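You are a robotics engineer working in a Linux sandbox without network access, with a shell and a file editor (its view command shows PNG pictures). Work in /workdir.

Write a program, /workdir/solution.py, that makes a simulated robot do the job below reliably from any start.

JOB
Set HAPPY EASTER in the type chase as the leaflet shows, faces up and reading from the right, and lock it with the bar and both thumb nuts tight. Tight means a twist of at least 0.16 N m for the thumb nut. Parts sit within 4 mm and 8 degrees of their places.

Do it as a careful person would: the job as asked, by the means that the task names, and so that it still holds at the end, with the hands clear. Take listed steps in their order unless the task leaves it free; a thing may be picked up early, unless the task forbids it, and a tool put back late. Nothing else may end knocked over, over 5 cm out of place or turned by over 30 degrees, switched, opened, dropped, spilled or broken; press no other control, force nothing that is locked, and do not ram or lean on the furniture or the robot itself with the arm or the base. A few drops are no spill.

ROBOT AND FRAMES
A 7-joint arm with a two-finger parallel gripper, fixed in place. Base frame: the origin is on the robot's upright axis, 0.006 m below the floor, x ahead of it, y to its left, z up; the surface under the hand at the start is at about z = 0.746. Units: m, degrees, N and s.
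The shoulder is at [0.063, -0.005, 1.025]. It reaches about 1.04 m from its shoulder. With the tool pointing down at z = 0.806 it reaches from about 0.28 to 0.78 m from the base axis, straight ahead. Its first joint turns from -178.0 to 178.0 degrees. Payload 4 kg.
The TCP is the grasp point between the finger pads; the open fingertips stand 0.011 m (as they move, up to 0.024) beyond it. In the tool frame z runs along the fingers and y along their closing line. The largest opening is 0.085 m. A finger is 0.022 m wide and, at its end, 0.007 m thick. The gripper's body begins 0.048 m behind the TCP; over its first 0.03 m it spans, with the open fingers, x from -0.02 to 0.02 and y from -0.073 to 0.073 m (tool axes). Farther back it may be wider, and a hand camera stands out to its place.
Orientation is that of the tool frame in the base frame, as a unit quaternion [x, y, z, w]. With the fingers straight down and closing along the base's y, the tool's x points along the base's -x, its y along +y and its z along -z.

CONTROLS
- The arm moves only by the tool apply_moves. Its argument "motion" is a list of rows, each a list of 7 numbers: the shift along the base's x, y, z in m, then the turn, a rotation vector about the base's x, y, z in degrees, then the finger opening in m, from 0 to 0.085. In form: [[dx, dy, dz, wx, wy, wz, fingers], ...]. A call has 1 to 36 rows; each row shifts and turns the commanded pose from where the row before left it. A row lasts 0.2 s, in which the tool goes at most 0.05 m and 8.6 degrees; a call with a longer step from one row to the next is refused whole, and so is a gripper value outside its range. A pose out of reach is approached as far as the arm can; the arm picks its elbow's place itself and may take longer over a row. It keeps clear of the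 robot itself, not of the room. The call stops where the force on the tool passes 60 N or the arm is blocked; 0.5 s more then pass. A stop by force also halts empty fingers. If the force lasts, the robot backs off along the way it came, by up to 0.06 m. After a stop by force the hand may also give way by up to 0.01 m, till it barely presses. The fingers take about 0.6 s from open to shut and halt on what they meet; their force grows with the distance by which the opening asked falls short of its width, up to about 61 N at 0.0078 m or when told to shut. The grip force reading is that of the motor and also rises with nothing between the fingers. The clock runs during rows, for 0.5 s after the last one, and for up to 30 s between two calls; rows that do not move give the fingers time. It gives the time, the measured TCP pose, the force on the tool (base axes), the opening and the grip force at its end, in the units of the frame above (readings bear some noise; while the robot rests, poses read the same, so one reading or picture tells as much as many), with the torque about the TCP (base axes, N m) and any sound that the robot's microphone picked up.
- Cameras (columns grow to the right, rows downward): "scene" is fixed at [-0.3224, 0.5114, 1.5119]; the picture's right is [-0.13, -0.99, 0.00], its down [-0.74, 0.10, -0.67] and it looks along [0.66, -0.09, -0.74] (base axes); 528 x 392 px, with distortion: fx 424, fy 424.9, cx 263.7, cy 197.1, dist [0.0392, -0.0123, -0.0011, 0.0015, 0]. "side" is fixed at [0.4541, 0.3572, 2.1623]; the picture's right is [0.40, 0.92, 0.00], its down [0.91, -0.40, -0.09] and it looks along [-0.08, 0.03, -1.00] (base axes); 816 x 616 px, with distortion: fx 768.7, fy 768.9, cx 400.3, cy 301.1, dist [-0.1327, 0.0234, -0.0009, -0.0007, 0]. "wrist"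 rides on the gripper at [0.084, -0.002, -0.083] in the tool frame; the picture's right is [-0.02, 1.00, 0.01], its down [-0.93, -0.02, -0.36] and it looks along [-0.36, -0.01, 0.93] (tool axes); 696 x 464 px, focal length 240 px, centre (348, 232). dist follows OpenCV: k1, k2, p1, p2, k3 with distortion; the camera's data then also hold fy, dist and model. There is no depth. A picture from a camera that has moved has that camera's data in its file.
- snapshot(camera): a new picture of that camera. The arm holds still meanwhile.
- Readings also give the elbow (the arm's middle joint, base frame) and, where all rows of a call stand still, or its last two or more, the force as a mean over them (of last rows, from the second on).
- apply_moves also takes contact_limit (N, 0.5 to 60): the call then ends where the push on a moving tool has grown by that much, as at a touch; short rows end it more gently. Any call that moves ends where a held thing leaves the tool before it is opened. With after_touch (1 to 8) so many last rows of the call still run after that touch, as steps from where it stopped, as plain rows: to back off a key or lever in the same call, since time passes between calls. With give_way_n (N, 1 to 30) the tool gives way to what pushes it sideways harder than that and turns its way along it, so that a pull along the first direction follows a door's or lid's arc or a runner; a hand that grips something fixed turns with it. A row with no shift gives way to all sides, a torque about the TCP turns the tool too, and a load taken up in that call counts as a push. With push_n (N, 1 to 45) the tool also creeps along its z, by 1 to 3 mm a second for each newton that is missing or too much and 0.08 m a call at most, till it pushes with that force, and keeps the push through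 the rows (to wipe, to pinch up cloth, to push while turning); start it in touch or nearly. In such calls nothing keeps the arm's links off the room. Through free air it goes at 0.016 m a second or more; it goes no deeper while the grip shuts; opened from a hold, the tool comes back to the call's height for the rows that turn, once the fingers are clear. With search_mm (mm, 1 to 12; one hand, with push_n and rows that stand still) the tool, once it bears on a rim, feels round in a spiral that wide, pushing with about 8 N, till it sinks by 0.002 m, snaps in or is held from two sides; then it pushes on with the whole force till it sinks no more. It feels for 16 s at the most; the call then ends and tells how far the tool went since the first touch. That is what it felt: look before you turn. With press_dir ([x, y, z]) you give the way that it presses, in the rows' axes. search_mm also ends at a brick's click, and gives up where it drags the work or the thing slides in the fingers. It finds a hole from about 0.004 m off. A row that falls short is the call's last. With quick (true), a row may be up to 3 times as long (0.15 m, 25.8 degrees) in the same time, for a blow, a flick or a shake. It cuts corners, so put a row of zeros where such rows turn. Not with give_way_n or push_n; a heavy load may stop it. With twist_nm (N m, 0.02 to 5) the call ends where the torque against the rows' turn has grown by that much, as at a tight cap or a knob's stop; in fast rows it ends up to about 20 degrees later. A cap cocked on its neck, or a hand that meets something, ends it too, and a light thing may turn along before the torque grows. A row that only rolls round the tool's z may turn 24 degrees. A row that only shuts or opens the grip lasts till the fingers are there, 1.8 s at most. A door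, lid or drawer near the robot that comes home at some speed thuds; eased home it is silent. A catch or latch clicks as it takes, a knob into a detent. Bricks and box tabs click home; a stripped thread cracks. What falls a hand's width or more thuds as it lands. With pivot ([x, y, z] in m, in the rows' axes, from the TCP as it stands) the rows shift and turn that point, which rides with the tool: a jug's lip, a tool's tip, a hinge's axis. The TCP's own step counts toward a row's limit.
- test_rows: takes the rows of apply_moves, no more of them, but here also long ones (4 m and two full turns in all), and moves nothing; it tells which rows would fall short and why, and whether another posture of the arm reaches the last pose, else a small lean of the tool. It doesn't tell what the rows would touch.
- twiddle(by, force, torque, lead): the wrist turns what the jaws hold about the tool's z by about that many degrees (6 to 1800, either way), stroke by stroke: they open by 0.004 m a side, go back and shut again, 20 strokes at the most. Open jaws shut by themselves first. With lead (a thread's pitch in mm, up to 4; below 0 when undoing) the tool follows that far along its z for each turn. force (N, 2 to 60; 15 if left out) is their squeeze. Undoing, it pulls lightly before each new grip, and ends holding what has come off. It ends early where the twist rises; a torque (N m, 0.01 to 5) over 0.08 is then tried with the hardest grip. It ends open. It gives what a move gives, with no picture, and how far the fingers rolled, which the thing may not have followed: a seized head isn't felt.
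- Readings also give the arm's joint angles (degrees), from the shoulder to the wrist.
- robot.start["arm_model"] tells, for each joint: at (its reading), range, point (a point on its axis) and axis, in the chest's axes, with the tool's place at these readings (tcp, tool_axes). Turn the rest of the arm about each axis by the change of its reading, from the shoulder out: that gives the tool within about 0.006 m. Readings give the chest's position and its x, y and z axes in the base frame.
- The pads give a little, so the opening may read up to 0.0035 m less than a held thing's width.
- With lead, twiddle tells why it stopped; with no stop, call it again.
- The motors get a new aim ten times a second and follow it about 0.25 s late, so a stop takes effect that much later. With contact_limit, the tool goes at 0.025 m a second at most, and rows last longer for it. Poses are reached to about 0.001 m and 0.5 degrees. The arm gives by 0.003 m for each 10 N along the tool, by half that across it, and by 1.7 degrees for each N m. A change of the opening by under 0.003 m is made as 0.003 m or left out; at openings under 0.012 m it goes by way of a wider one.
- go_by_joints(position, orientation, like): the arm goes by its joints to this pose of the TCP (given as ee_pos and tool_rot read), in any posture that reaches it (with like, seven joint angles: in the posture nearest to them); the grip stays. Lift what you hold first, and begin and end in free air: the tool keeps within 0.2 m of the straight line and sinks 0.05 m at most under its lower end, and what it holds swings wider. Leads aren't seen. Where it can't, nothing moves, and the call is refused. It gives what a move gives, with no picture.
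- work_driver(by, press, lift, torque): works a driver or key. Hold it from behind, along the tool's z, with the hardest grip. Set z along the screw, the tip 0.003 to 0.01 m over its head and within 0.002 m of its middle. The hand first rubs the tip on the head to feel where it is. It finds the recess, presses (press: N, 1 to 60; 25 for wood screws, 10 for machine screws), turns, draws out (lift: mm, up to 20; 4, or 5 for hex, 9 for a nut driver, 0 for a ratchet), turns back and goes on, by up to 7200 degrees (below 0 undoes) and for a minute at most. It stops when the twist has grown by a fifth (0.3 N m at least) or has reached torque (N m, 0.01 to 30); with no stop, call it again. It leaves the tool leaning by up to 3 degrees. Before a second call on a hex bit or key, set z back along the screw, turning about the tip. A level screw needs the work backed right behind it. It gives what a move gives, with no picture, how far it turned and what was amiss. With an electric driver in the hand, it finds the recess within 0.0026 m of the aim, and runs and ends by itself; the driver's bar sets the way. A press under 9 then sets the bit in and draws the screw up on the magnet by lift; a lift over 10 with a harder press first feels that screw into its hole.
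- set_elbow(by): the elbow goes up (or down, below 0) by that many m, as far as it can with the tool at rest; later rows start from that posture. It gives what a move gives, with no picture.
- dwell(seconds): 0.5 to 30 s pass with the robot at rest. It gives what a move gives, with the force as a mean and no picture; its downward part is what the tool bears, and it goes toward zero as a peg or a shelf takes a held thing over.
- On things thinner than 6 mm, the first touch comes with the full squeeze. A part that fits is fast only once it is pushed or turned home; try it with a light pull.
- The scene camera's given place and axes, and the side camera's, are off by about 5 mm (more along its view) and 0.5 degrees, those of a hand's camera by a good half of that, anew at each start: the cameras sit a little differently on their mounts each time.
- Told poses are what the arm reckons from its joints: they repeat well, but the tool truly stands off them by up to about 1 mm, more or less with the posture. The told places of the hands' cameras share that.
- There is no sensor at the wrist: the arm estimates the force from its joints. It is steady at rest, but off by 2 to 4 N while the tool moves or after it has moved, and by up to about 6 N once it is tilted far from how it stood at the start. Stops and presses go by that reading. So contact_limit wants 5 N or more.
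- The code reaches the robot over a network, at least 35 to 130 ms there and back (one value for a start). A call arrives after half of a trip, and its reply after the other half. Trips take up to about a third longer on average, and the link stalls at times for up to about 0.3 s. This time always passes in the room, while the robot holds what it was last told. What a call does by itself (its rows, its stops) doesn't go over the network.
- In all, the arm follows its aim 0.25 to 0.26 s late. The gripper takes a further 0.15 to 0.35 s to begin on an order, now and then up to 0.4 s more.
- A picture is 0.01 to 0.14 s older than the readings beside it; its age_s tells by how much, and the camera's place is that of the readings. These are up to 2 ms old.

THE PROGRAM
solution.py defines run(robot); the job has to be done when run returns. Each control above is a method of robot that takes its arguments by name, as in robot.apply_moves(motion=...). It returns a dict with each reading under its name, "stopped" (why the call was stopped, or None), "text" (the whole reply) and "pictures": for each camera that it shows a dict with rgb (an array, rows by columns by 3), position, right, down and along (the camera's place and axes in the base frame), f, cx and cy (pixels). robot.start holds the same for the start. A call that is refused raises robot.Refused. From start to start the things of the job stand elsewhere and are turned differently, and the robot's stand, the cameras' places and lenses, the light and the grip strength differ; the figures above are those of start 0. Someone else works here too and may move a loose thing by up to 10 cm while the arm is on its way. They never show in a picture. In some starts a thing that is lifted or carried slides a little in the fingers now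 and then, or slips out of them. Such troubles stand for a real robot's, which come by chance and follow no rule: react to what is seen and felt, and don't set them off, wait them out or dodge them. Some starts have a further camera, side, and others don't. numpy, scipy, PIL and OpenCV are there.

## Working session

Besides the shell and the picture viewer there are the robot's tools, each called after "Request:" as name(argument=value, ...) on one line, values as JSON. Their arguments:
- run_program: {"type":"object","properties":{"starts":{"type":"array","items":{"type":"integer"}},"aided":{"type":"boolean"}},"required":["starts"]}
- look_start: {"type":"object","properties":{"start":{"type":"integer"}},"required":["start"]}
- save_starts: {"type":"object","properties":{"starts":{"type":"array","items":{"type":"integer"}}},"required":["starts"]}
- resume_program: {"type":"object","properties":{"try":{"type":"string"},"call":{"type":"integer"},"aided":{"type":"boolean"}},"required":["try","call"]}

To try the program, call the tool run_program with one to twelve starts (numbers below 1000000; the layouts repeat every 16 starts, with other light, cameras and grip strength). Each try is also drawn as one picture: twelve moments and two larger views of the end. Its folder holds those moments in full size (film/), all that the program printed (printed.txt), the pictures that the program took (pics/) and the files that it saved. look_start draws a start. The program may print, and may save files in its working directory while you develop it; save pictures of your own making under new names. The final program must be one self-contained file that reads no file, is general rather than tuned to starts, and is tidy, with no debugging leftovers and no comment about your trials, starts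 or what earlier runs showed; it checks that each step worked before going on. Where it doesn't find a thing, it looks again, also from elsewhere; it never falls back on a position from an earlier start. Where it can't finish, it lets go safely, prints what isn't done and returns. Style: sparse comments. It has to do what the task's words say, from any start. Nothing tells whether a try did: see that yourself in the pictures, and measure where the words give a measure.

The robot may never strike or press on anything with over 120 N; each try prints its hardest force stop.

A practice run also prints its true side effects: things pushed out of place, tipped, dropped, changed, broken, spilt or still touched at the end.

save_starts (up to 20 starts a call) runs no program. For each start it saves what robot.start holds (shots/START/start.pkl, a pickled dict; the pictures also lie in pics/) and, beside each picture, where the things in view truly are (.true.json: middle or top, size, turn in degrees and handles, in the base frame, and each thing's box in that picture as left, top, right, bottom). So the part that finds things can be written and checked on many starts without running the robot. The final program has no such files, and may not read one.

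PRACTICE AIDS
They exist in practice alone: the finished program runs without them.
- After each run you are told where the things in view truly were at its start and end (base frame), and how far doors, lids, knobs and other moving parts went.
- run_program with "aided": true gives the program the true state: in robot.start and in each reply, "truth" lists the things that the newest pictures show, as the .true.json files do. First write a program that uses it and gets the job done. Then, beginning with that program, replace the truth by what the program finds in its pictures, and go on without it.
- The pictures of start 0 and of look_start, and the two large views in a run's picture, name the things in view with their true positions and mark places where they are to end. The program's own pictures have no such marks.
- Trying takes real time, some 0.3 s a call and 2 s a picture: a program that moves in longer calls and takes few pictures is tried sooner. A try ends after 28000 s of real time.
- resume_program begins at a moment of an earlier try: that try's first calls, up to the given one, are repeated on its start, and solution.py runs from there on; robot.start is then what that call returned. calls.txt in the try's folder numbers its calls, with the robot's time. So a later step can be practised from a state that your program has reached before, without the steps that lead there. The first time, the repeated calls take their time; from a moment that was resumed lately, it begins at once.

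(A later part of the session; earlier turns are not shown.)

```bash
cd /workdir && cat src/88_nut.py && cat src/90_job.py
```

```text
# ---------------------------------------------------------------- the nuts

PITCH = 1 * MM
TIGHT = 0.16
FIRM = {4: 0.32, 8: 0.26, 30: 0.18}  # mean twist in N m over so many readings; single ones are rough


class Tightening:
    """Runs a held nut down its stud, stroke by stroke, pressing on it so that the chase stays put."""

    def __init__(self, job, seat):
        self.job, self.arm, self.seat = job, job.arm, seat
        self.grip, self.sweep = stroke_for(self.nut(), job.surroundings())
        self.left, self.total, self.dragged, self.depth = self.sweep, 0, 0, 3 * MM
        self.height, self.idle, self.slips = self.look(), [self.arm.twist], 0

    def nut(self):
        return self.job.placed(self.seat)

    def about_stud(self, angles):
        return about(origin(self.nut().pose), turn(Z, -angles))

    def look(self):
        """Follow the chase, which may turn along; returns how high the nut stands over the bar."""
        view, chase = self.arm.look(), self.job.chase
        offsets = lattice(around(1, 1), around(1, 1), [0]) * MM
        guesses = [Part("forme", pose, chase.scale).slid([view], offsets) for pose in self.about_stud(np.arange(40)) @ chase.pose]
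        seen = best_of(guess.fitted([view], [1, 1, 0, 0, 0, 0.7], (4, 3, 2, 1.5), [self.nut()])
                       for guess in [guesses[0], *best_of(guesses, 2)])[0]
        if seen.share > 0.45:
            self.dragged += wrap(bearing(chase.pose[:3, 0]) - bearing(seen.pose[:3, 0]))
            self.job.chase = chase.at(seen.pose)
        nut = self.nut().slid([view], np.outer(np.arange(-1, 12, 0.5) * MM, Z)).fitted([view], [0.1, 0.1, 2, 0, 0, 0], (3, 2, 1.5))
        return origin(nut.pose)[2] - origin(self.nut().pose)[2]

    def twist(self):
        """The twist beyond what is read while the nut runs free."""
        return self.arm.twist - np.median(self.idle)

    def press(self, depth):
        self.arm.follow([raised(self.arm.aim, -depth)])

    def let_go(self):
        """Returns the twist that goes off the hand as it opens, which is free of the reading's drift."""
        loaded, self.left = self.arm.twist, 0
        self.arm.fingers(self.grip.width + SQUEEZE)
        return loaded - self.arm.twist

    def regrip(self):
        arm = self.arm
        self.let_go()
        hand = raised(self.nut().pose, max(self.height, 0)) @ self.grip.pose
        back = to_stance(hand)[3] - arm.stance[3]
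        arm.go(self.about_stud(np.linspace(back, 0, 2 + int(abs(back) / 8))) @ hand)
        self.height, self.left = self.look(), self.sweep
        self.idle.append(arm.twist)
        arm.fingers(self.grip.width - SQUEEZE)
        if not arm.grips():
            raise Mishap("the fingers lost it")
        self.press(self.depth)

    def screw(self, angle, step, **options):
        """Turn clockwise by up to an angle, following the thread; returns whether the hand was stopped."""
        if self.total > 11 * 360:
            raise Mishap("it does not get tight")
        if self.left < step:
            self.regrip()
        arm, angles = self.arm, np.arange(step, min(angle, self.left) + 0.01, step)
        start = arm.stance[3]
        stopped = arm.follow(raised(self.about_stud(angles) @ arm.aim, -PITCH * angles / 360), rest=1, **options)
        done = max(start - arm.stance[3], step) if stopped else angles[-1]
        self.left, self.total, self.height = self.left - done, self.total + done, self.height - PITCH * done / 360
        if stopped:
            self.press(self.depth)
        return bool(stopped)

    def feels_firm(self):
        """Turn on in small steps while the nut resists, till it resists enough or takes even the hard-pressed chase along."""
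        twists, share = [], max(0.85 ** self.slips, 0.5)
        while len(twists) < 6 or np.mean(twists[-6:]) > 0.07 or self.dragged > 1.5:
            for _ in range(2):
                self.screw(2, 2)
                twists.append(self.twist())
            self.look()
            if any(sum(twists[-count:]) > count * least * share for count, least in FIRM.items()):
                return True
            if self.dragged > 3:
                if self.depth > 7 * MM:
                    return True
                self.press(3 * MM)
                self.depth, self.dragged = self.depth + 3 * MM, 0
            self.dragged *= 0.8
        self.slips += len(twists) > 8  # it resisted and gave way: the pads may not bear the whole twist
        return False

    def run(self):
        self.press(self.depth)
        margin = 0
        while margin < 0.1:
            free = (self.height - 1.1 * MM) / PITCH * 360
            stopped = self.screw(free, 6, twist_nm=0.35) if free > 24 else self.screw(12, 4, twist_nm=0.28)
            self.look()
            if self.dragged > 2 or self.height < 2 * MM and (stopped or self.twist() > TIGHT):
                if self.feels_firm():
                    margin += max(self.let_go() - TIGHT, 0)
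            else:
                self.idle.append(self.arm.twist)
                self.dragged = 0
        if self.look() > 2 * MM:
            raise Mishap("it jams on the stud")


# ---------------------------------------------------------------- the job

def seats(scale):
    """Every part in its place in the chase's frame, in the leaflet's order."""
    places = [("bar", 0, 0, 0)]
    for side, row in ROWS:
        lefts = WALL_X - np.cumsum([WIDTHS[kind] for kind in row])
        places += [(kind, left + WIDTHS[kind] / 2, side * ROW_Y, 0) for kind, left in zip(row, lefts)]
    places += [("nut", side * STUD_X, 0, BAR_TOP) for side in (1, -1)]
    return [Part(kind, shift(np.array(place) * MM * scale), scale) for kind, *place in places]


def sits_at(part, place):
    """Whether a loose part is in its place already; a nut need only be on the stud."""
    if part.kind == "nut":
        return part.tilt < 20 and distance(part.pose, raised(place.pose, 4 * MM)) < 7 * MM
    return distance(part.pose, place.pose) < 1.5 * MM and any(swing(part.turned(way).pose, place.pose) < 3 for way in same_ways(part.kind))


class Compositor(Scout):
    """Takes the parts one by one and puts them into the chase."""

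    def do_job(self):
        self.survey()
        places = seats(self.chase.scale)
        for stage in (places[:-2], places[-2:]):
            for seat in stage:
                self.install(seat)
            self.inspect()

    def install(self, seat):
        failures, chance, self.terrain.berth = [], np.random.default_rng(0), BERTH
        for _ in range(30):
            try:
                self.recover()
                parts, doubt = self.find(seat.kind), min(2 * len(failures), 10)
                self.advance(seat, parts[len(failures) // 3 % len(parts)], lambda grip: grip.cost + chance.normal(0, doubt))
            except Mishap as trouble:
                failures.append(str(trouble))
                if isinstance(trouble, NoRoom):
                    self.terrain.berth = max(self.terrain.berth - 2, 0)
                if failures.count(failures[-1]) > 7:
                    break
            if seat in self.seated:
                return
        raise Mishap(f"{seat.kind}: {failures[-1] if failures else 'it could not be brought into a good grip'}")

    def advance(self, seat, part, rating):
        """Seat a part, or else move it to where it can be taken better."""
        place, onward = self.placed(seat), []
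        if part.kind == seat.kind:
            if seat.kind != "nut" and sits_at(part, place):
                self.loose.remove(part)
                self.seated.append(seat)
                return
            onward = seating_grips(place, self.surroundings(part))
            if sits_at(part, place):
                part.pose = raised(place.pose, origin(part.pose)[2] - origin(place.pose)[2])
                self.grasp(part, onward[0])
                self.finish(seat)
                return
        heights = self.terrain.heights([self.chase, *(other for other in self.parts() if other is not part)])
        direct = [(grip, way) for way in same_ways(part.kind) if part.tilt < (15 if part.kind == "bar" else 5)
                  for grip in grips_at(part.turned(way).pose, onward, heights, self.arm.stance)]
        if direct:
            grip, way = min(direct, key=lambda option: rating(option[0]))
            part.pose = part.turned(way).pose
            self.take(part, grip)
            self.put_in(seat)
            return
        by_direction = {}
        for ways in (all_grips, pinches):
            for grip in sorted((grip for grips in ways(part) for grip in grips_at(part.pose, grips, heights, self.arm.stance)), key=rating):
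                by_direction.setdefault(grip.pose[:3, :3].tobytes(), []).append(grip._replace(cost=rating(grip)))
            if by_direction:
                break
        grips = [grip for group in by_direction.values() for grip in group[:13:4]]
        grip, hand = plan_rest(part, grips, onward, heights, *self.terrain.free_places([self.chase, *self.parts()]))
        self.take(part, grip)
        self.set_down(hand)

    def surroundings(self, but=None):
        return self.terrain.heights([self.chase, *(part for part in self.loose if part is not but)])

    def recover(self):
        """Get the hand empty and into free air."""
        self.lift()
        if self.held:
            self.see_held(self.arm.look())
            grip = Grip(0, inverse(self.held.pose), self.arm.width, 0)
            things = [self.chase, *self.parts()]
            self.set_down(plan_rest(self.held, [grip], [], self.terrain.heights(things), *self.terrain.free_places(things))[1])

    def withdraw(self):
        """Put down whatever is still held and take the hand away from the work."""
        for step in (self.recover, self.recover, self.recover, functools.partial(self.lift, 0.03), self.go_home):
            with contextlib.suppress(Mishap, self.arm.robot.Refused):
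                step()

    def lift(self, least=0.0):
        pose = self.above(self.arm.aim, least)
        if distance(pose, self.arm.aim) > 2 * MM:
            self.arm.glide(pose, 0.012, rest=2)

    def grasp(self, part, grip):
        arm = self.arm
        arm.opening = grip.width + grip.room
        self.travel(self.above(part.pose @ grip.pose, 0.024))
        self.loose.remove(part)
        self.views, self.lost_at = [], part.centre
        slack = 0.1 if swing(part.pose, part.levelled().pose) < 0.1 else 1
        seen = found_again(part, [arm.look()], [1.5, 1.5, 0.3, slack, slack, 1.5], self.parts())
        if seen is None or distance(seen.pose, part.pose) > 4 * MM:
            raise Mishap("it is not where it was")
        hand = seen.pose @ grip.pose
        if arm.feel(raised(self.above(hand, 0.024), -4 * MM), hand) and distance(arm.pose, hand) > 2.5 * MM:
            raise Mishap("the fingers met something")
        arm.fingers(grip.width - SQUEEZE)
        if abs(arm.width - grip.width) > 4.5 * MM:
            arm.fingers(grip.width + grip.room)
            raise Mishap("the fingers did not close on it")
        self.held, self.lost_at = part.at(inverse(grip.pose)), None

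    def take(self, part, grip):
        self.grasp(part, grip)
        self.lift(0.016)
        self.check_hold(self.arm.look())

    def check_grip(self):
        if not self.arm.grips():
            self.held, self.lost_at = None, origin(self.arm.pose)
            raise Mishap("it slipped out of the fingers")

    def see_held(self, view):
        """Measure how the part sits in the fingers; returns whether that is as before."""
        self.check_grip()
        part = self.in_hand()[0]
        seen = seen_in_hand(part, view)
        self.held = seen.at(inverse(self.arm.pose) @ seen.pose)
        return seen.share > 0.3 and distance(seen.pose, part.pose) < 1.8 * MM and swing(seen.pose, part.pose) < 4

    def check_hold(self, view):
        if not self.see_held(view):
            raise Mishap("it slid in the fingers")

    def release(self, room):
        part = self.in_hand()[0]
        self.held, self.views, self.lost_at = None, [], part.centre
        if self.arm.grips():
            self.arm.fingers(self.arm.width + room)
        self.lift(0.024)
        return part

    def set_down(self, hand):
        self.travel(self.above(hand))
        self.check_hold(self.arm.look())
        lowest = apply(hand @ self.held.pose, self.held.rim())[:, 2].min()
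        hand = raised(hand, self.terrain.table + 0.5 * MM - lowest)
        if self.arm.feel(hand) and distance(self.arm.pose, hand) > 11 * MM:
            self.check_grip()
            self.terrain.mat[footprints(self.in_hand(), 15)] = 0
            raise Mishap("the place on the mat is not free")
        part = self.release(14 * MM)
        if part.kind != "bar" and self.examine(part.centre):
            self.lost_at = None

    def put_in(self, seat):
        arm, scale = self.arm, self.chase.scale
        room = (origin(seat.pose)[0] - seat.size[0] / 2 + WALL_X * MM * scale) * (seat.kind in FACES)
        entry = shift(-min(room / 2, 3 * MM), 0, 0.7 * MM) @ seat.pose
        for _ in range(4):
            self.travel(self.above(self.chase.pose @ entry @ inverse(self.held.pose)))
            view = arm.look()
            if not self.see_chase([view]):
                self.find_chase_again()
                continue
            self.check_hold(view)
            hand = self.chase.pose @ entry @ inverse(self.held.pose)
            if distance(self.above(hand), arm.pose) < 2.5 * MM and swing(hand, arm.pose) < 2:
                break
        else:
            raise Mishap("it could not be lined up with its place")
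        self.lower(hand, (7.2 if seat.kind == "nut" else 4) * MM * scale)
        if room > 5 * MM:
            right = self.chase.pose[:3, 0]
            to_go = 3 * MM + dot(origin(hand) - origin(arm.aim), right)
            arm.feel(shift((max(to_go, 0) + 0.6 * MM) * right) @ arm.aim)
        self.finish(seat)

    def finish(self, seat):
        """Let go of a part in its seat, of a nut once it is tight, and check that it stays there."""
        try:
            if seat.kind == "nut":
                Tightening(self, seat).run()
        finally:
            self.release(SQUEEZE)
        view = self.arm.look()
        self.see_chase([view], [self.placed(seat)])
        if not self.in_place(seat, [view]) and not self.in_place(seat, self.find_chase_again()):
            raise Mishap("it does not sit in its place")
        self.seated, self.lost_at = [*self.seated, seat], None

    def lower(self, hand, slack):
        """Bring the held part down, and feel for the opening if it lands on a rim."""
        arm = self.arm
        for _ in range(3):
            height = origin(arm.pose)[2] - origin(hand)[2]
            touched = arm.feel(raised(hand, max(height - 3 * MM, 0)), hand)
            self.check_grip()
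            if not touched or origin(arm.pose)[2] - origin(hand)[2] < slack:
                return
            arm.follow([arm.aim], rest=2, push_n=6, search_mm=3, press_dir=[0, 0, -1])
            arm.aim = arm.pose
            hand = raised(arm.pose, origin(hand)[2] - origin(arm.pose)[2])
        raise Mishap("it does not go down into its place")

    def inspect(self):
        """Look the seated parts over, and seat again any that has left its place."""
        views = self.find_chase_again()
        for seat in self.seated[1:]:
            centre = self.placed(seat).centre
            if not self.in_place(seat, views) and not self.in_place(seat, [self.look_at(centre, SLANTS)]):
                self.seated.remove(seat)
                self.lost_at = centre
                self.install(seat)
                views = self.find_chase_again()


def run(robot):
    scene = robot.start["pictures"]["scene"]
    eye, along = np.array(scene["position"]), np.array(scene["along"])
    job = Compositor(Arm(robot), float(bearing(eye + along * (0.75 - eye[2]) / along[2] - ROOT)))
    try:
        job.do_job()
        print("HAPPY EASTER is set and both nuts are tight.")
    except (Mishap, robot.Refused) as trouble:
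        left = NEEDED - collections.Counter(seat.kind for seat in job.seated)
        print(f"Stopped: {trouble}. Not done: {', '.join(left.elements()) or 'the last check'}.")
    if job.chase:
        job.withdraw()
```

```bash
cd /workdir && python3 -m dev.judge 032; cut -c1-220 runs/032_start5012/log.txt | tail -90
```

```text
[345]   in_place E(52.6 -23.0 0.0 yaw 0.0 tilt 0.0) s0.00 -> True 
[345]     fit A ok s0.92 0.85 [-0.3 -0.1 -0.3  0.4 -0.5  0. ]
[345]   in_place A(35.3 -23.0 0.0 yaw 0.0 tilt 0.0) s0.00 -> True 
[345]     fit S ok s0.86 0.84 [-0.2 -0.2 -0.4 -0.  -0.1 -0. ]
[345]   in_place S(18.1 -23.0 0.0 yaw 0.0 tilt 0.0) s0.00 -> True 
[345]     fit T ok s0.96 0.93 [-0.6 -0.3 -0.3 -0.7  1.1  0.4]
[345]   in_place T(1.5 -23.0 0.0 yaw 0.0 tilt 0.0) s0.00 -> True 
[345]     fit E ok s0.85 0.89 [-0.4  0.2  0.2 -0.6  0.5  0. ]
[345]   in_place E(-15.2 -23.0 0.0 yaw 0.0 tilt 0.0) s0.00 -> True 
[345]     fit R ok s0.99 0.92 [ 0.   0.5  0.2  0.6 -0.9  0.1]
[345]   in_place R(-32.3 -23.0 0.0 yaw 0.0 tilt 0.0) s0.00 -> True 
[345]     fit egg ok s0.91 0.89 [ 0.8 -0.2  0.2 -0.7 -1.6  0.2]
[345]   in_place egg(-49.8 -23.0 0.0 yaw 0.0 tilt 0.0) s0.00 -> True 
[345] install nut(93.3 0.0 11.2 yaw 0.0 tilt 0.0) s0.00 t=641
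[345]   recover  -> None [ 17  29 -16 107   8  27  37]
[345] take nut(562.3 64.4 739.1 yaw -133.6 tilt 0.0) s0.89 grip(c1 w21 r14 lean0) t=641
[347]     fit nut NO s0.00 [ 0.  -0.3  0.   0.   0.  -0. ]
[347] !! take nut(562.3 64.4 739.1 yaw -133.6 tilt 0.0) s0.89 grip(c1 w21 r14 lean0) it is not where it was
[347]   recover  -> None [ -5  45 -21  92  21  46  85]
[357] search [562  64 745] 0.22 t=658
[361]   identify [542 160 745] True -> nut(541.8 161.3 739.0 yaw -0.3 tilt 0.0) s0.82 
[361]   take_stock [562  64 745] 0.22 -> None ({}, ['N', 'B'])
[361] take nut(541.8 161.3 739.0 yaw -165.3 tilt 0.0) s0.82 grip(c1 w21 r14 lean0) t=663
[363]     fit nut ok s0.90 [-0.4  0.2 -0.   0.   0.   0. ]
[367]     held nut s0.89 [ 0.5 -0.2  0.   0.   0.7  0. ] w21.3
[367] put_in nut(93.3 0.0 11.2 yaw 0.0 tilt 0.0) s0.00 t=674
[369]     fit chase ok s0.96 [-0.4  0.5  0.1  0.   0.   0. ]
[369]     held nut s0.83 [ 0.2  0.2 -0.   0.   0.4 -0. ] w21.3
[370]    apply_moves ['contact_limit'] row 9: touch [-0.4, -0.6, 1.1] 
[370]   lower [ 35 526 780 155   1   0] 0.006721 -> None [-0.15 -0.14  4.47]
[555]   NUT total 2228 sweep 312 depth 3.0 idle -0.09 312:-2(h4.3) L0 312:-8(h3.6) L3 312:-8(h2.8) L-10 312:-6(h2.0) L3 312:-9(h1.1) L2 12:-14(h1.2) 48:-7(h1.1) 12:-15(h1.1) 12:-5(h1.0) 12:-19(h1.0) 12:-7(h1.0) 12:-14(h0
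[557]     fit chase ok s0.71 [-0.1  0.6  0.1 -0.  -0.  -0.1]
[557]     fit nut ok s0.82 [-0.4  0.1 -0.1  0.1  0.2 -0. ]
[557]   in_place nut(93.3 0.0 11.2 yaw 0.0 tilt 0.0) s0.00 -> True 
[557]   advance nut(93.3 0.0 11.2 yaw 0.0 tilt 0.0) s0.00 nut(541.8 161.3 739.0 yaw -0.3 tilt 0.0) s0.82 -> None True
[557] install nut(-93.3 0.0 11.2 yaw 0.0 tilt 0.0) s0.00 t=958
[557]   recover  -> None [ 16  50 -33  86  32  53  87]
[557] take nut(612.3 48.5 739.0 yaw -164.9 tilt 0.0) s0.90 grip(c1 w21 r14 lean0) t=958
[559]     fit nut ok s0.91 [ 0.5  0.6 -0.   0.   0.   0. ]
[563]     held nut s0.93 [ 0.1 -0.  -0.   0.   0.5 -0. ] w19.5
[563] put_in nut(-93.3 0.0 11.2 yaw 0.0 tilt 0.0) s0.00 t=967
[565]     fit chase ok s0.93 [ 0.3 -1.3 -0.1  0.   0.   0. ]
[565]     held nut s0.79 [-0.4  0.1 -0.1  0.   0.4 -0. ] w19.5
[566]    apply_moves ['contact_limit'] row 9: touch [0.1, -0.2, 1.4] 
[566]   lower [ 54 569 780 156   0   0] 0.006721 -> None [-0.12  0.09  3.86]
[743]   NUT total 2234 sweep 312 depth 6.0 idle -0.08 312:-7(h4.4) L6 312:-16(h3.6) L-8 312:1(h2.9) L-1 312:1(h2.1) L2 312:-3(h1.4) L9 102:-12(h1.1) 12:-9(h1.1) 12:-13(h1.0) 12:-12(h1.0) 12:-6(h1.0) 12:-21(h0.9) 12:2(h0.
[745]     fit chase ok s0.78 [-0.2  0.2  0.   0.  -0.   0. ]
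[745]     fit nut ok s0.91 [ 0.1  0.3 -0.  -0.1  0.1 -0. ]
[745]   in_place nut(-93.3 0.0 11.2 yaw 0.0 tilt 0.0) s0.00 -> True 
[745]   advance nut(-93.3 0.0 11.2 yaw 0.0 tilt 0.0) s0.00 nut(612.3 48.5 739.0 yaw 0.1 tilt 0.0) s0.90 -> None True
[745] inspect  t=1239
[745] find_chase_again  t=1239
[755]     fit chase ok s0.66 [ 0.4 -0.1 -0.3  0.  -0.   0. ]
[755]     fit daisy ok s0.78 0.94 [0.1 0.5 0.  1.4 0.5 0. ]
[755]   in_place daisy(53.3 23.0 0.0 yaw 0.0 tilt 0.0) s0.00 -> True 
[755]     fit H ok s0.93 0.91 [ 0.2  0.1  0.1  0.4 -0.1  0.3]
[755]   in_place H(36.6 23.0 0.0 yaw 0.0 tilt 0.0) s0.00 -> True 
[755]     fit A ok s0.89 0.93 [-0.2 -0.1  0.2 -0.3  0.5  0.3]
[755]   in_place A(17.7 23.0 0.0 yaw 0.0 tilt 0.0) s0.00 -> True 
[755]     fit P ok s0.86 0.91 [-0.3 -0.   0.3 -0.6  0.9  0.2]
[755]   in_place P(-0.1 23.0 0.0 yaw 0.0 tilt 0.0) s0.00 -> True 
[755]     fit P ok s0.86 0.92 [-0.2  0.   0.4 -0.3  0.6  0.2]
[755]   in_place P(-16.9 23.0 0.0 yaw 0.0 tilt 0.0) s0.00 -> True 
[755]     fit Y ok s0.90 0.94 [-0.4  0.2  0.2 -0.7  0.8 -0.2]
[755]   in_place Y(-34.5 23.0 0.0 yaw 0.0 tilt 0.0) s0.00 -> True 
[755]     fit daisy ok s0.85 0.93 [ 0.1 -0.5  0.1 -1.4 -0.5 -0.2]
[755]   in_place daisy(-50.8 23.0 0.0 yaw 0.0 tilt 0.0) s0.00 -> True 
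[755]     fit E ok s0.85 0.75 [-0.2  0.7 -0.   0.5  0.9  0.2]
[755]   in_place E(52.6 -23.0 0.0 yaw 0.0 tilt 0.0) s0.00 -> True 
[755]     fit A ok s0.84 0.83 [-0.6 -0.  -0.1 -0.4  0.3  0.2]
[755]   in_place A(35.3 -23.0 0.0 yaw 0.0 tilt 0.0) s0.00 -> True 
[755]     fit S ok s0.90 0.81 [-0.4  0.  -0.2 -0.7  1.2 -0.2]
[755]   in_place S(18.1 -23.0 0.0 yaw 0.0 tilt 0.0) s0.00 -> True 
[755]     fit T ok s0.92 0.91 [-0.8 -0.2 -0.  -0.8  1.3  0. ]
[755]   in_place T(1.5 -23.0 0.0 yaw 0.0 tilt 0.0) s0.00 -> True 
[755]     fit E ok s0.92 0.9 [-0.2  0.   0.1 -0.5  0.8  0.1]
[755]   in_place E(-15.2 -23.0 0.0 yaw 0.0 tilt 0.0) s0.00 -> True 
[755]     fit R ok s0.93 0.86 [-0.  -0.1  0.  -0.3 -0.1  0.2]
[755]   in_place R(-32.3 -23.0 0.0 yaw 0.0 tilt 0.0) s0.00 -> True 
[755]     fit egg ok s0.93 0.89 [ 0.6 -0.9  0.2 -1.7 -0.9  0.5]
[755]   in_place egg(-49.8 -23.0 0.0 yaw 0.0 tilt 0.0) s0.00 -> True 
[755]     fit nut ok s0.78 [ 0.6  0.5 -0.2 -0.2  0.5 -0. ]
[755]   in_place nut(93.3 0.0 11.2 yaw 0.0 tilt 0.0) s0.00 -> True 
[755]     fit nut ok s0.86 [-0.1  0.  -0.   0.9 -0.1  0. ]
[755]   in_place nut(-93.3 0.0 11.2 yaw 0.0 tilt 0.0) s0.00 -> True 
[755]   recover  -> None [ 16  30 -19 106  12  27  34]
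[755]   recover  -> None [ 16  30 -19 106  12  27  34]
[755]   recover  -> None [ 16  30 -19 106  12  27  34]
[758]    go_by_joints [] None [-0.5, 0.0, -0.6] 
[758] real 1688.16 cpu 164.76
```

View /workdir/v/a.jpg

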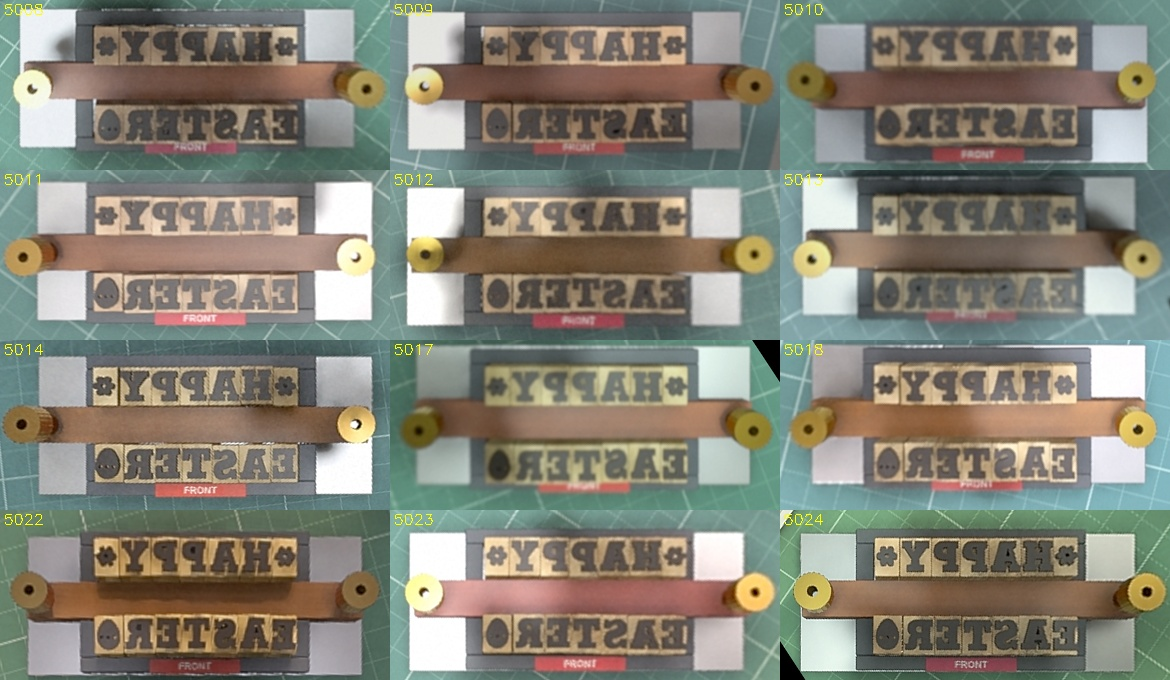

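```bash
cd /workdir && cat dev/tail_job.py | head -150; cat dev/judge.py
```

```text
def _fmt(x):
    if isinstance(x, Part): return "%s%s s%.2f" % (x.kind, show(x.pose), x.share)
    if isinstance(x, Grip): return "grip(c%.0f w%.0f r%.0f lean%.0f)" % (x.cost, x.width / MM, x.room / MM, lean(x.pose))
    if isinstance(x, np.ndarray): return str(np.int32(to_stance(x) * [1, 1000, 1000, 1, 1, 1])) if x.shape == (4, 4) else str(np.round(x / MM).astype(int)) if x.size == 3 else "."
    if isinstance(x, (float, np.floating)): return "%.4g" % x
    if isinstance(x, tuple): return "(" + ", ".join(map(_fmt, x)) + ")"
    return str(x) if isinstance(x, (str, int, bool, np.bool_, type(None))) else "."
def _trace(owner, name, after=None, before=False):
    f = globals()[name] if owner is None else getattr(owner, name)
    def g(*a, **k):
        args = " ".join(s for s in map(_fmt, a) if s != ".")
        if before: log(name, args, "t=%.0f" % [c[2]["time_s"] for c in _CALLS if "time_s" in c[2]][-1])
        try: r = f(*a, **k)
        except Mishap as e:
            if not getattr(e, "told", 0): log("!!", name, args, e); e.told = 1
            raise
        if not before: log(" ", name, args, "->", _fmt(r), after(r, *a) if after else "")
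        return r
    if owner is None: globals()[name] = g
    else: setattr(owner, name, g)
def _fa(part, views, spread, others, axes=np.eye(4), f=found_again):
    r = f(part, views, spread, others, axes)
    s = r or part.fitted(views, spread, (6, 4, 3, 2, 1.5), others, axes)
    L = [round(face_likeness(s, v), 2) for v in facing(views, s.centre, s.pose[:3, 2])[:1]] if s.kind in FACES else []
    log("    fit", part.kind, "ok" if r else "NO", "s%.2f" % s.share, *L, np.round(gap(inverse(axes) @ part.pose, inverse(axes) @ s.pose), 1))
    if _LOG: _FITS.append((len(_CALLS) - 1, [(p.kind, p.pose, p.scale) for p in [part, *others]], [v.call for v in views], spread, axes))
    return r
found_again, _FITS = _fa, []
def _look(self, f=Arm.look):
    v = f(self); v.call = len(_CALLS) - 1; return v
Arm.look = _look
for _n in ("install", "take", "set_down", "put_in", "inspect", "search", "search_chase", "overview", "find_chase_again"): _trace(Compositor, _n, before=True)
for _n in ("identify", "in_place"): _trace(Compositor, _n)
_trace(Compositor, "advance", lambda r, s, seat, *a: seat in s.seated)
_trace(Compositor, "recover", lambda r, s: np.int32([c[2]["joint angles"] for c in _CALLS if "joint angles" in c[2]][-1]))
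_trace(Compositor, "lower", lambda r, s, h, k: (origin(s.arm.pose) - origin(h)) / MM)
_TW = []
def _screw(self, angle, step, f=Tightening.screw, **k):
    t = self.total; r = f(self, angle, step, **k)
    _TW.append("%d" % (self.arm.twist * 100) if step == 2 else "%d%s:%d(h%.1f)" % (self.total - t, "S" * r, self.arm.twist * 100, self.height / MM))
    if abs(self.dragged) > 1: _TW.append("D%.1f" % self.dragged)
    return r
def _trun(self, f=Tightening.run):
    try: f(self)
    finally: log("  NUT total", int(self.total), "sweep", self.sweep, "depth", self.depth / MM, "idle", np.median(self.idle), " ".join(_TW)); _TW.clear()
def _letgo(self, f=Tightening.let_go):
    r = f(self); _TW.append("L%d" % (r * 100)); return r
Tightening.let_go = _letgo
Tightening.screw, Tightening.run = _screw, _trun
def _sih(part, view, f=seen_in_hand):
    s = f(part, view)
    log("    held", part.kind, "s%.2f" % s.share, np.round(gap(inverse(view.hand) @ part.pose, inverse(view.hand) @ s.pose), 1), "w%.1f" % (view.opening / MM))
    if _LOG: _FITS.append((len(_CALLS) - 1, [(part.kind, part.pose, part.scale)], [view.call], [1, 0.4, 0.4, 0.2, 2, 0.6], view.hand))
    return s
seen_in_hand = _sih
_trace(Compositor, "calibrate", lambda r, s, v: (gap(np.eye(4), s.arm.correction), _fmt(s.chase), s.chase.scale))
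_trace(Compositor, "take_stock", lambda r, s, *a: (dict(s.missing()), [p.kind for p in s.loose if p.kind not in NEEDED]))
_STATES = []
def _saving(name):
    f = getattr(Compositor, name)
    def g(j, *a, **k):
        import zlib
        pl = lambda p: p and (p.kind, p.pose, p.scale)
        if _LOG: _STATES.append((len(_CALLS) - 1, zlib.compress(_pickle.dumps(dict(terrain=vars(j.terrain), chase=pl(j.chase), held=pl(j.held), loose=[*map(pl, j.loose)],
            seated=[*map(pl, j.seated)], azimuth=j.azimuth, arm={k: v for k, v in vars(j.arm).items() if k not in ("robot", "sample")})), 1)))
        return f(j, *a, **k)
    setattr(Compositor, name, g)
for _n in ("advance", "search_chase", "take_stock", "inspect", "put_in", "set_down"): _saving(_n)
def _quiet(name):
    f = getattr(Compositor, name)
    def g(*a, **k):
        try: return f(*a, **k)
        except Mishap as e:
            if not getattr(e, "told", 0): log("!!", name, _fmt(a[1]), e); e.told = 1
            raise
    setattr(Compositor, name, g)
_quiet("look_at")
def _init(self, *a, f=Compositor.__init__):
    global _JOB
    _JOB = self; f(self, *a)
Compositor.__init__ = _init
def _body(robot, f=run):
    try: f(robot)
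    finally:
        if _LOG: _pickle.dump((_FITS, _JOB.arm.correction), open("fits.pkl", "wb")); _pickle.dump(_STATES, open("states.pkl", "wb"))
run = _recorded(_body)
"""python3 -m dev.judge NNN... : the chase as the last pictures show it"""
from dev.fit import *
ims=[]
for d in sorted(d for n in sys.argv[1:] for d in glob.glob(f'/workdir/runs/{n}_start*')):
    run=os.path.basename(d); F=list(fits_of(run))
    ch=[f for f in F if f[1][0].kind=='chase'][-1][1][0]
    V=views_in(run,F[-1][0]-12,F[-1][0])
    ch=Part('forme',ch.pose,ch.scale).fitted(V,[3,3,0,0,0,3],(8,6,4,3,2))
    v=max(V,key=lambda v:v.sees(apply(ch.pose,surface(ch.box,.01))).mean()-angle_between(v.eye-ch.centre,Z)/200-np.linalg.norm(v.eye-ch.centre))
    im=v.rectified(v.rgb,raised(ch.pose,.021),390,.00063*ch.scale,cv2.INTER_CUBIC)[::-1][110:280]
    im=np.uint8(np.clip(255*(im/255)**.75,0,255)); cv2.putText(im,run.split('start')[1],(3,14),0,.5,(255,255,0)); ims.append(im)
grid(ims,min(3,len(ims)),'v/a.jpg')
```

```bash
cd /workdir && cat > dev/drift.py <<'EOF'
import sys,glob,pickle,zlib,numpy as np,os
for d in sorted(d for n in sys.argv[1:] for d in glob.glob(f'/workdir/runs/{n}*')):
    if not os.path.exists(d+'/fits.pkl'): continue
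    F,_=pickle.load(open(d+'/fits.pkl','rb'))
    C=[(f[0],f[1][0][1]) for f in F if f[1][0][0] in('chase','forme')]
    yaw=lambda p:np.degrees(np.arctan2(p[1,0],p[0,0]))
    p0=C[2][1]; out=[]; last=0
    for c,p in C[2:]:
        y=(yaw(p)-yaw(p0)+180)%360-180
        if abs(y-last)>1: out.append('%d:%.1f/%.0fmm'%(c,y,np.linalg.norm((p-p0)[:2,3])*1000)); last=y
    print(os.path.basename(d),*out)
EOF
python3 dev/drift.py 022 027 029 032
```

```text
022_start123 558:-1.3/0mm 850:-0.3/2mm
022_start124
022_start125
022_start126
022_start127 210:-1.0/3mm
022_start128
027_start129
027_start130
027_start131
027_start132 168:-1.2/12mm 650:0.3/13mm
027_start133
027_start134
027_start138 267:-1.2/2mm 663:-7.0/10mm
029_start135
029_start136
029_start137
029_start139 1278:-5.0/3mm 2077:-7.3/1mm 2087:-6.0/1mm
029_start140
029_start141
029_start142
029_start143
029_start144 1153:-4.1/7mm
029_start150
032_start5008
032_start5009
032_start5010 860:-1.1/2mm
032_start5011
032_start5012 557:-5.3/11mm 745:-13.0/6mm
032_start5013
032_start5014
032_start5017
032_start5018 225:1.2/3mm
032_start5022
032_start5023
032_start5024
```

```bash
cd /workdir && ls runs/032_start5012 runs/032_start5012/film; python3 -c "
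from PIL import Image
im=Image.open('runs/032_start5012/film.png'); print(im.size)"
```

```text
runs/032_start5012:
calls.pkl
calls.txt
film
film.png
fits.pkl
log.txt
pics
printed.txt
solution.py
states.pkl

runs/032_start5012/film:
00_0s.png
01_25s.png
02_80s.png
03_121s.png
04_201s.png
05_301s.png
06_423s.png
07_531s.png
08_732s.png
09_911s.png
10_1187s.png
11_1260s.png
(1280, 1000)
```

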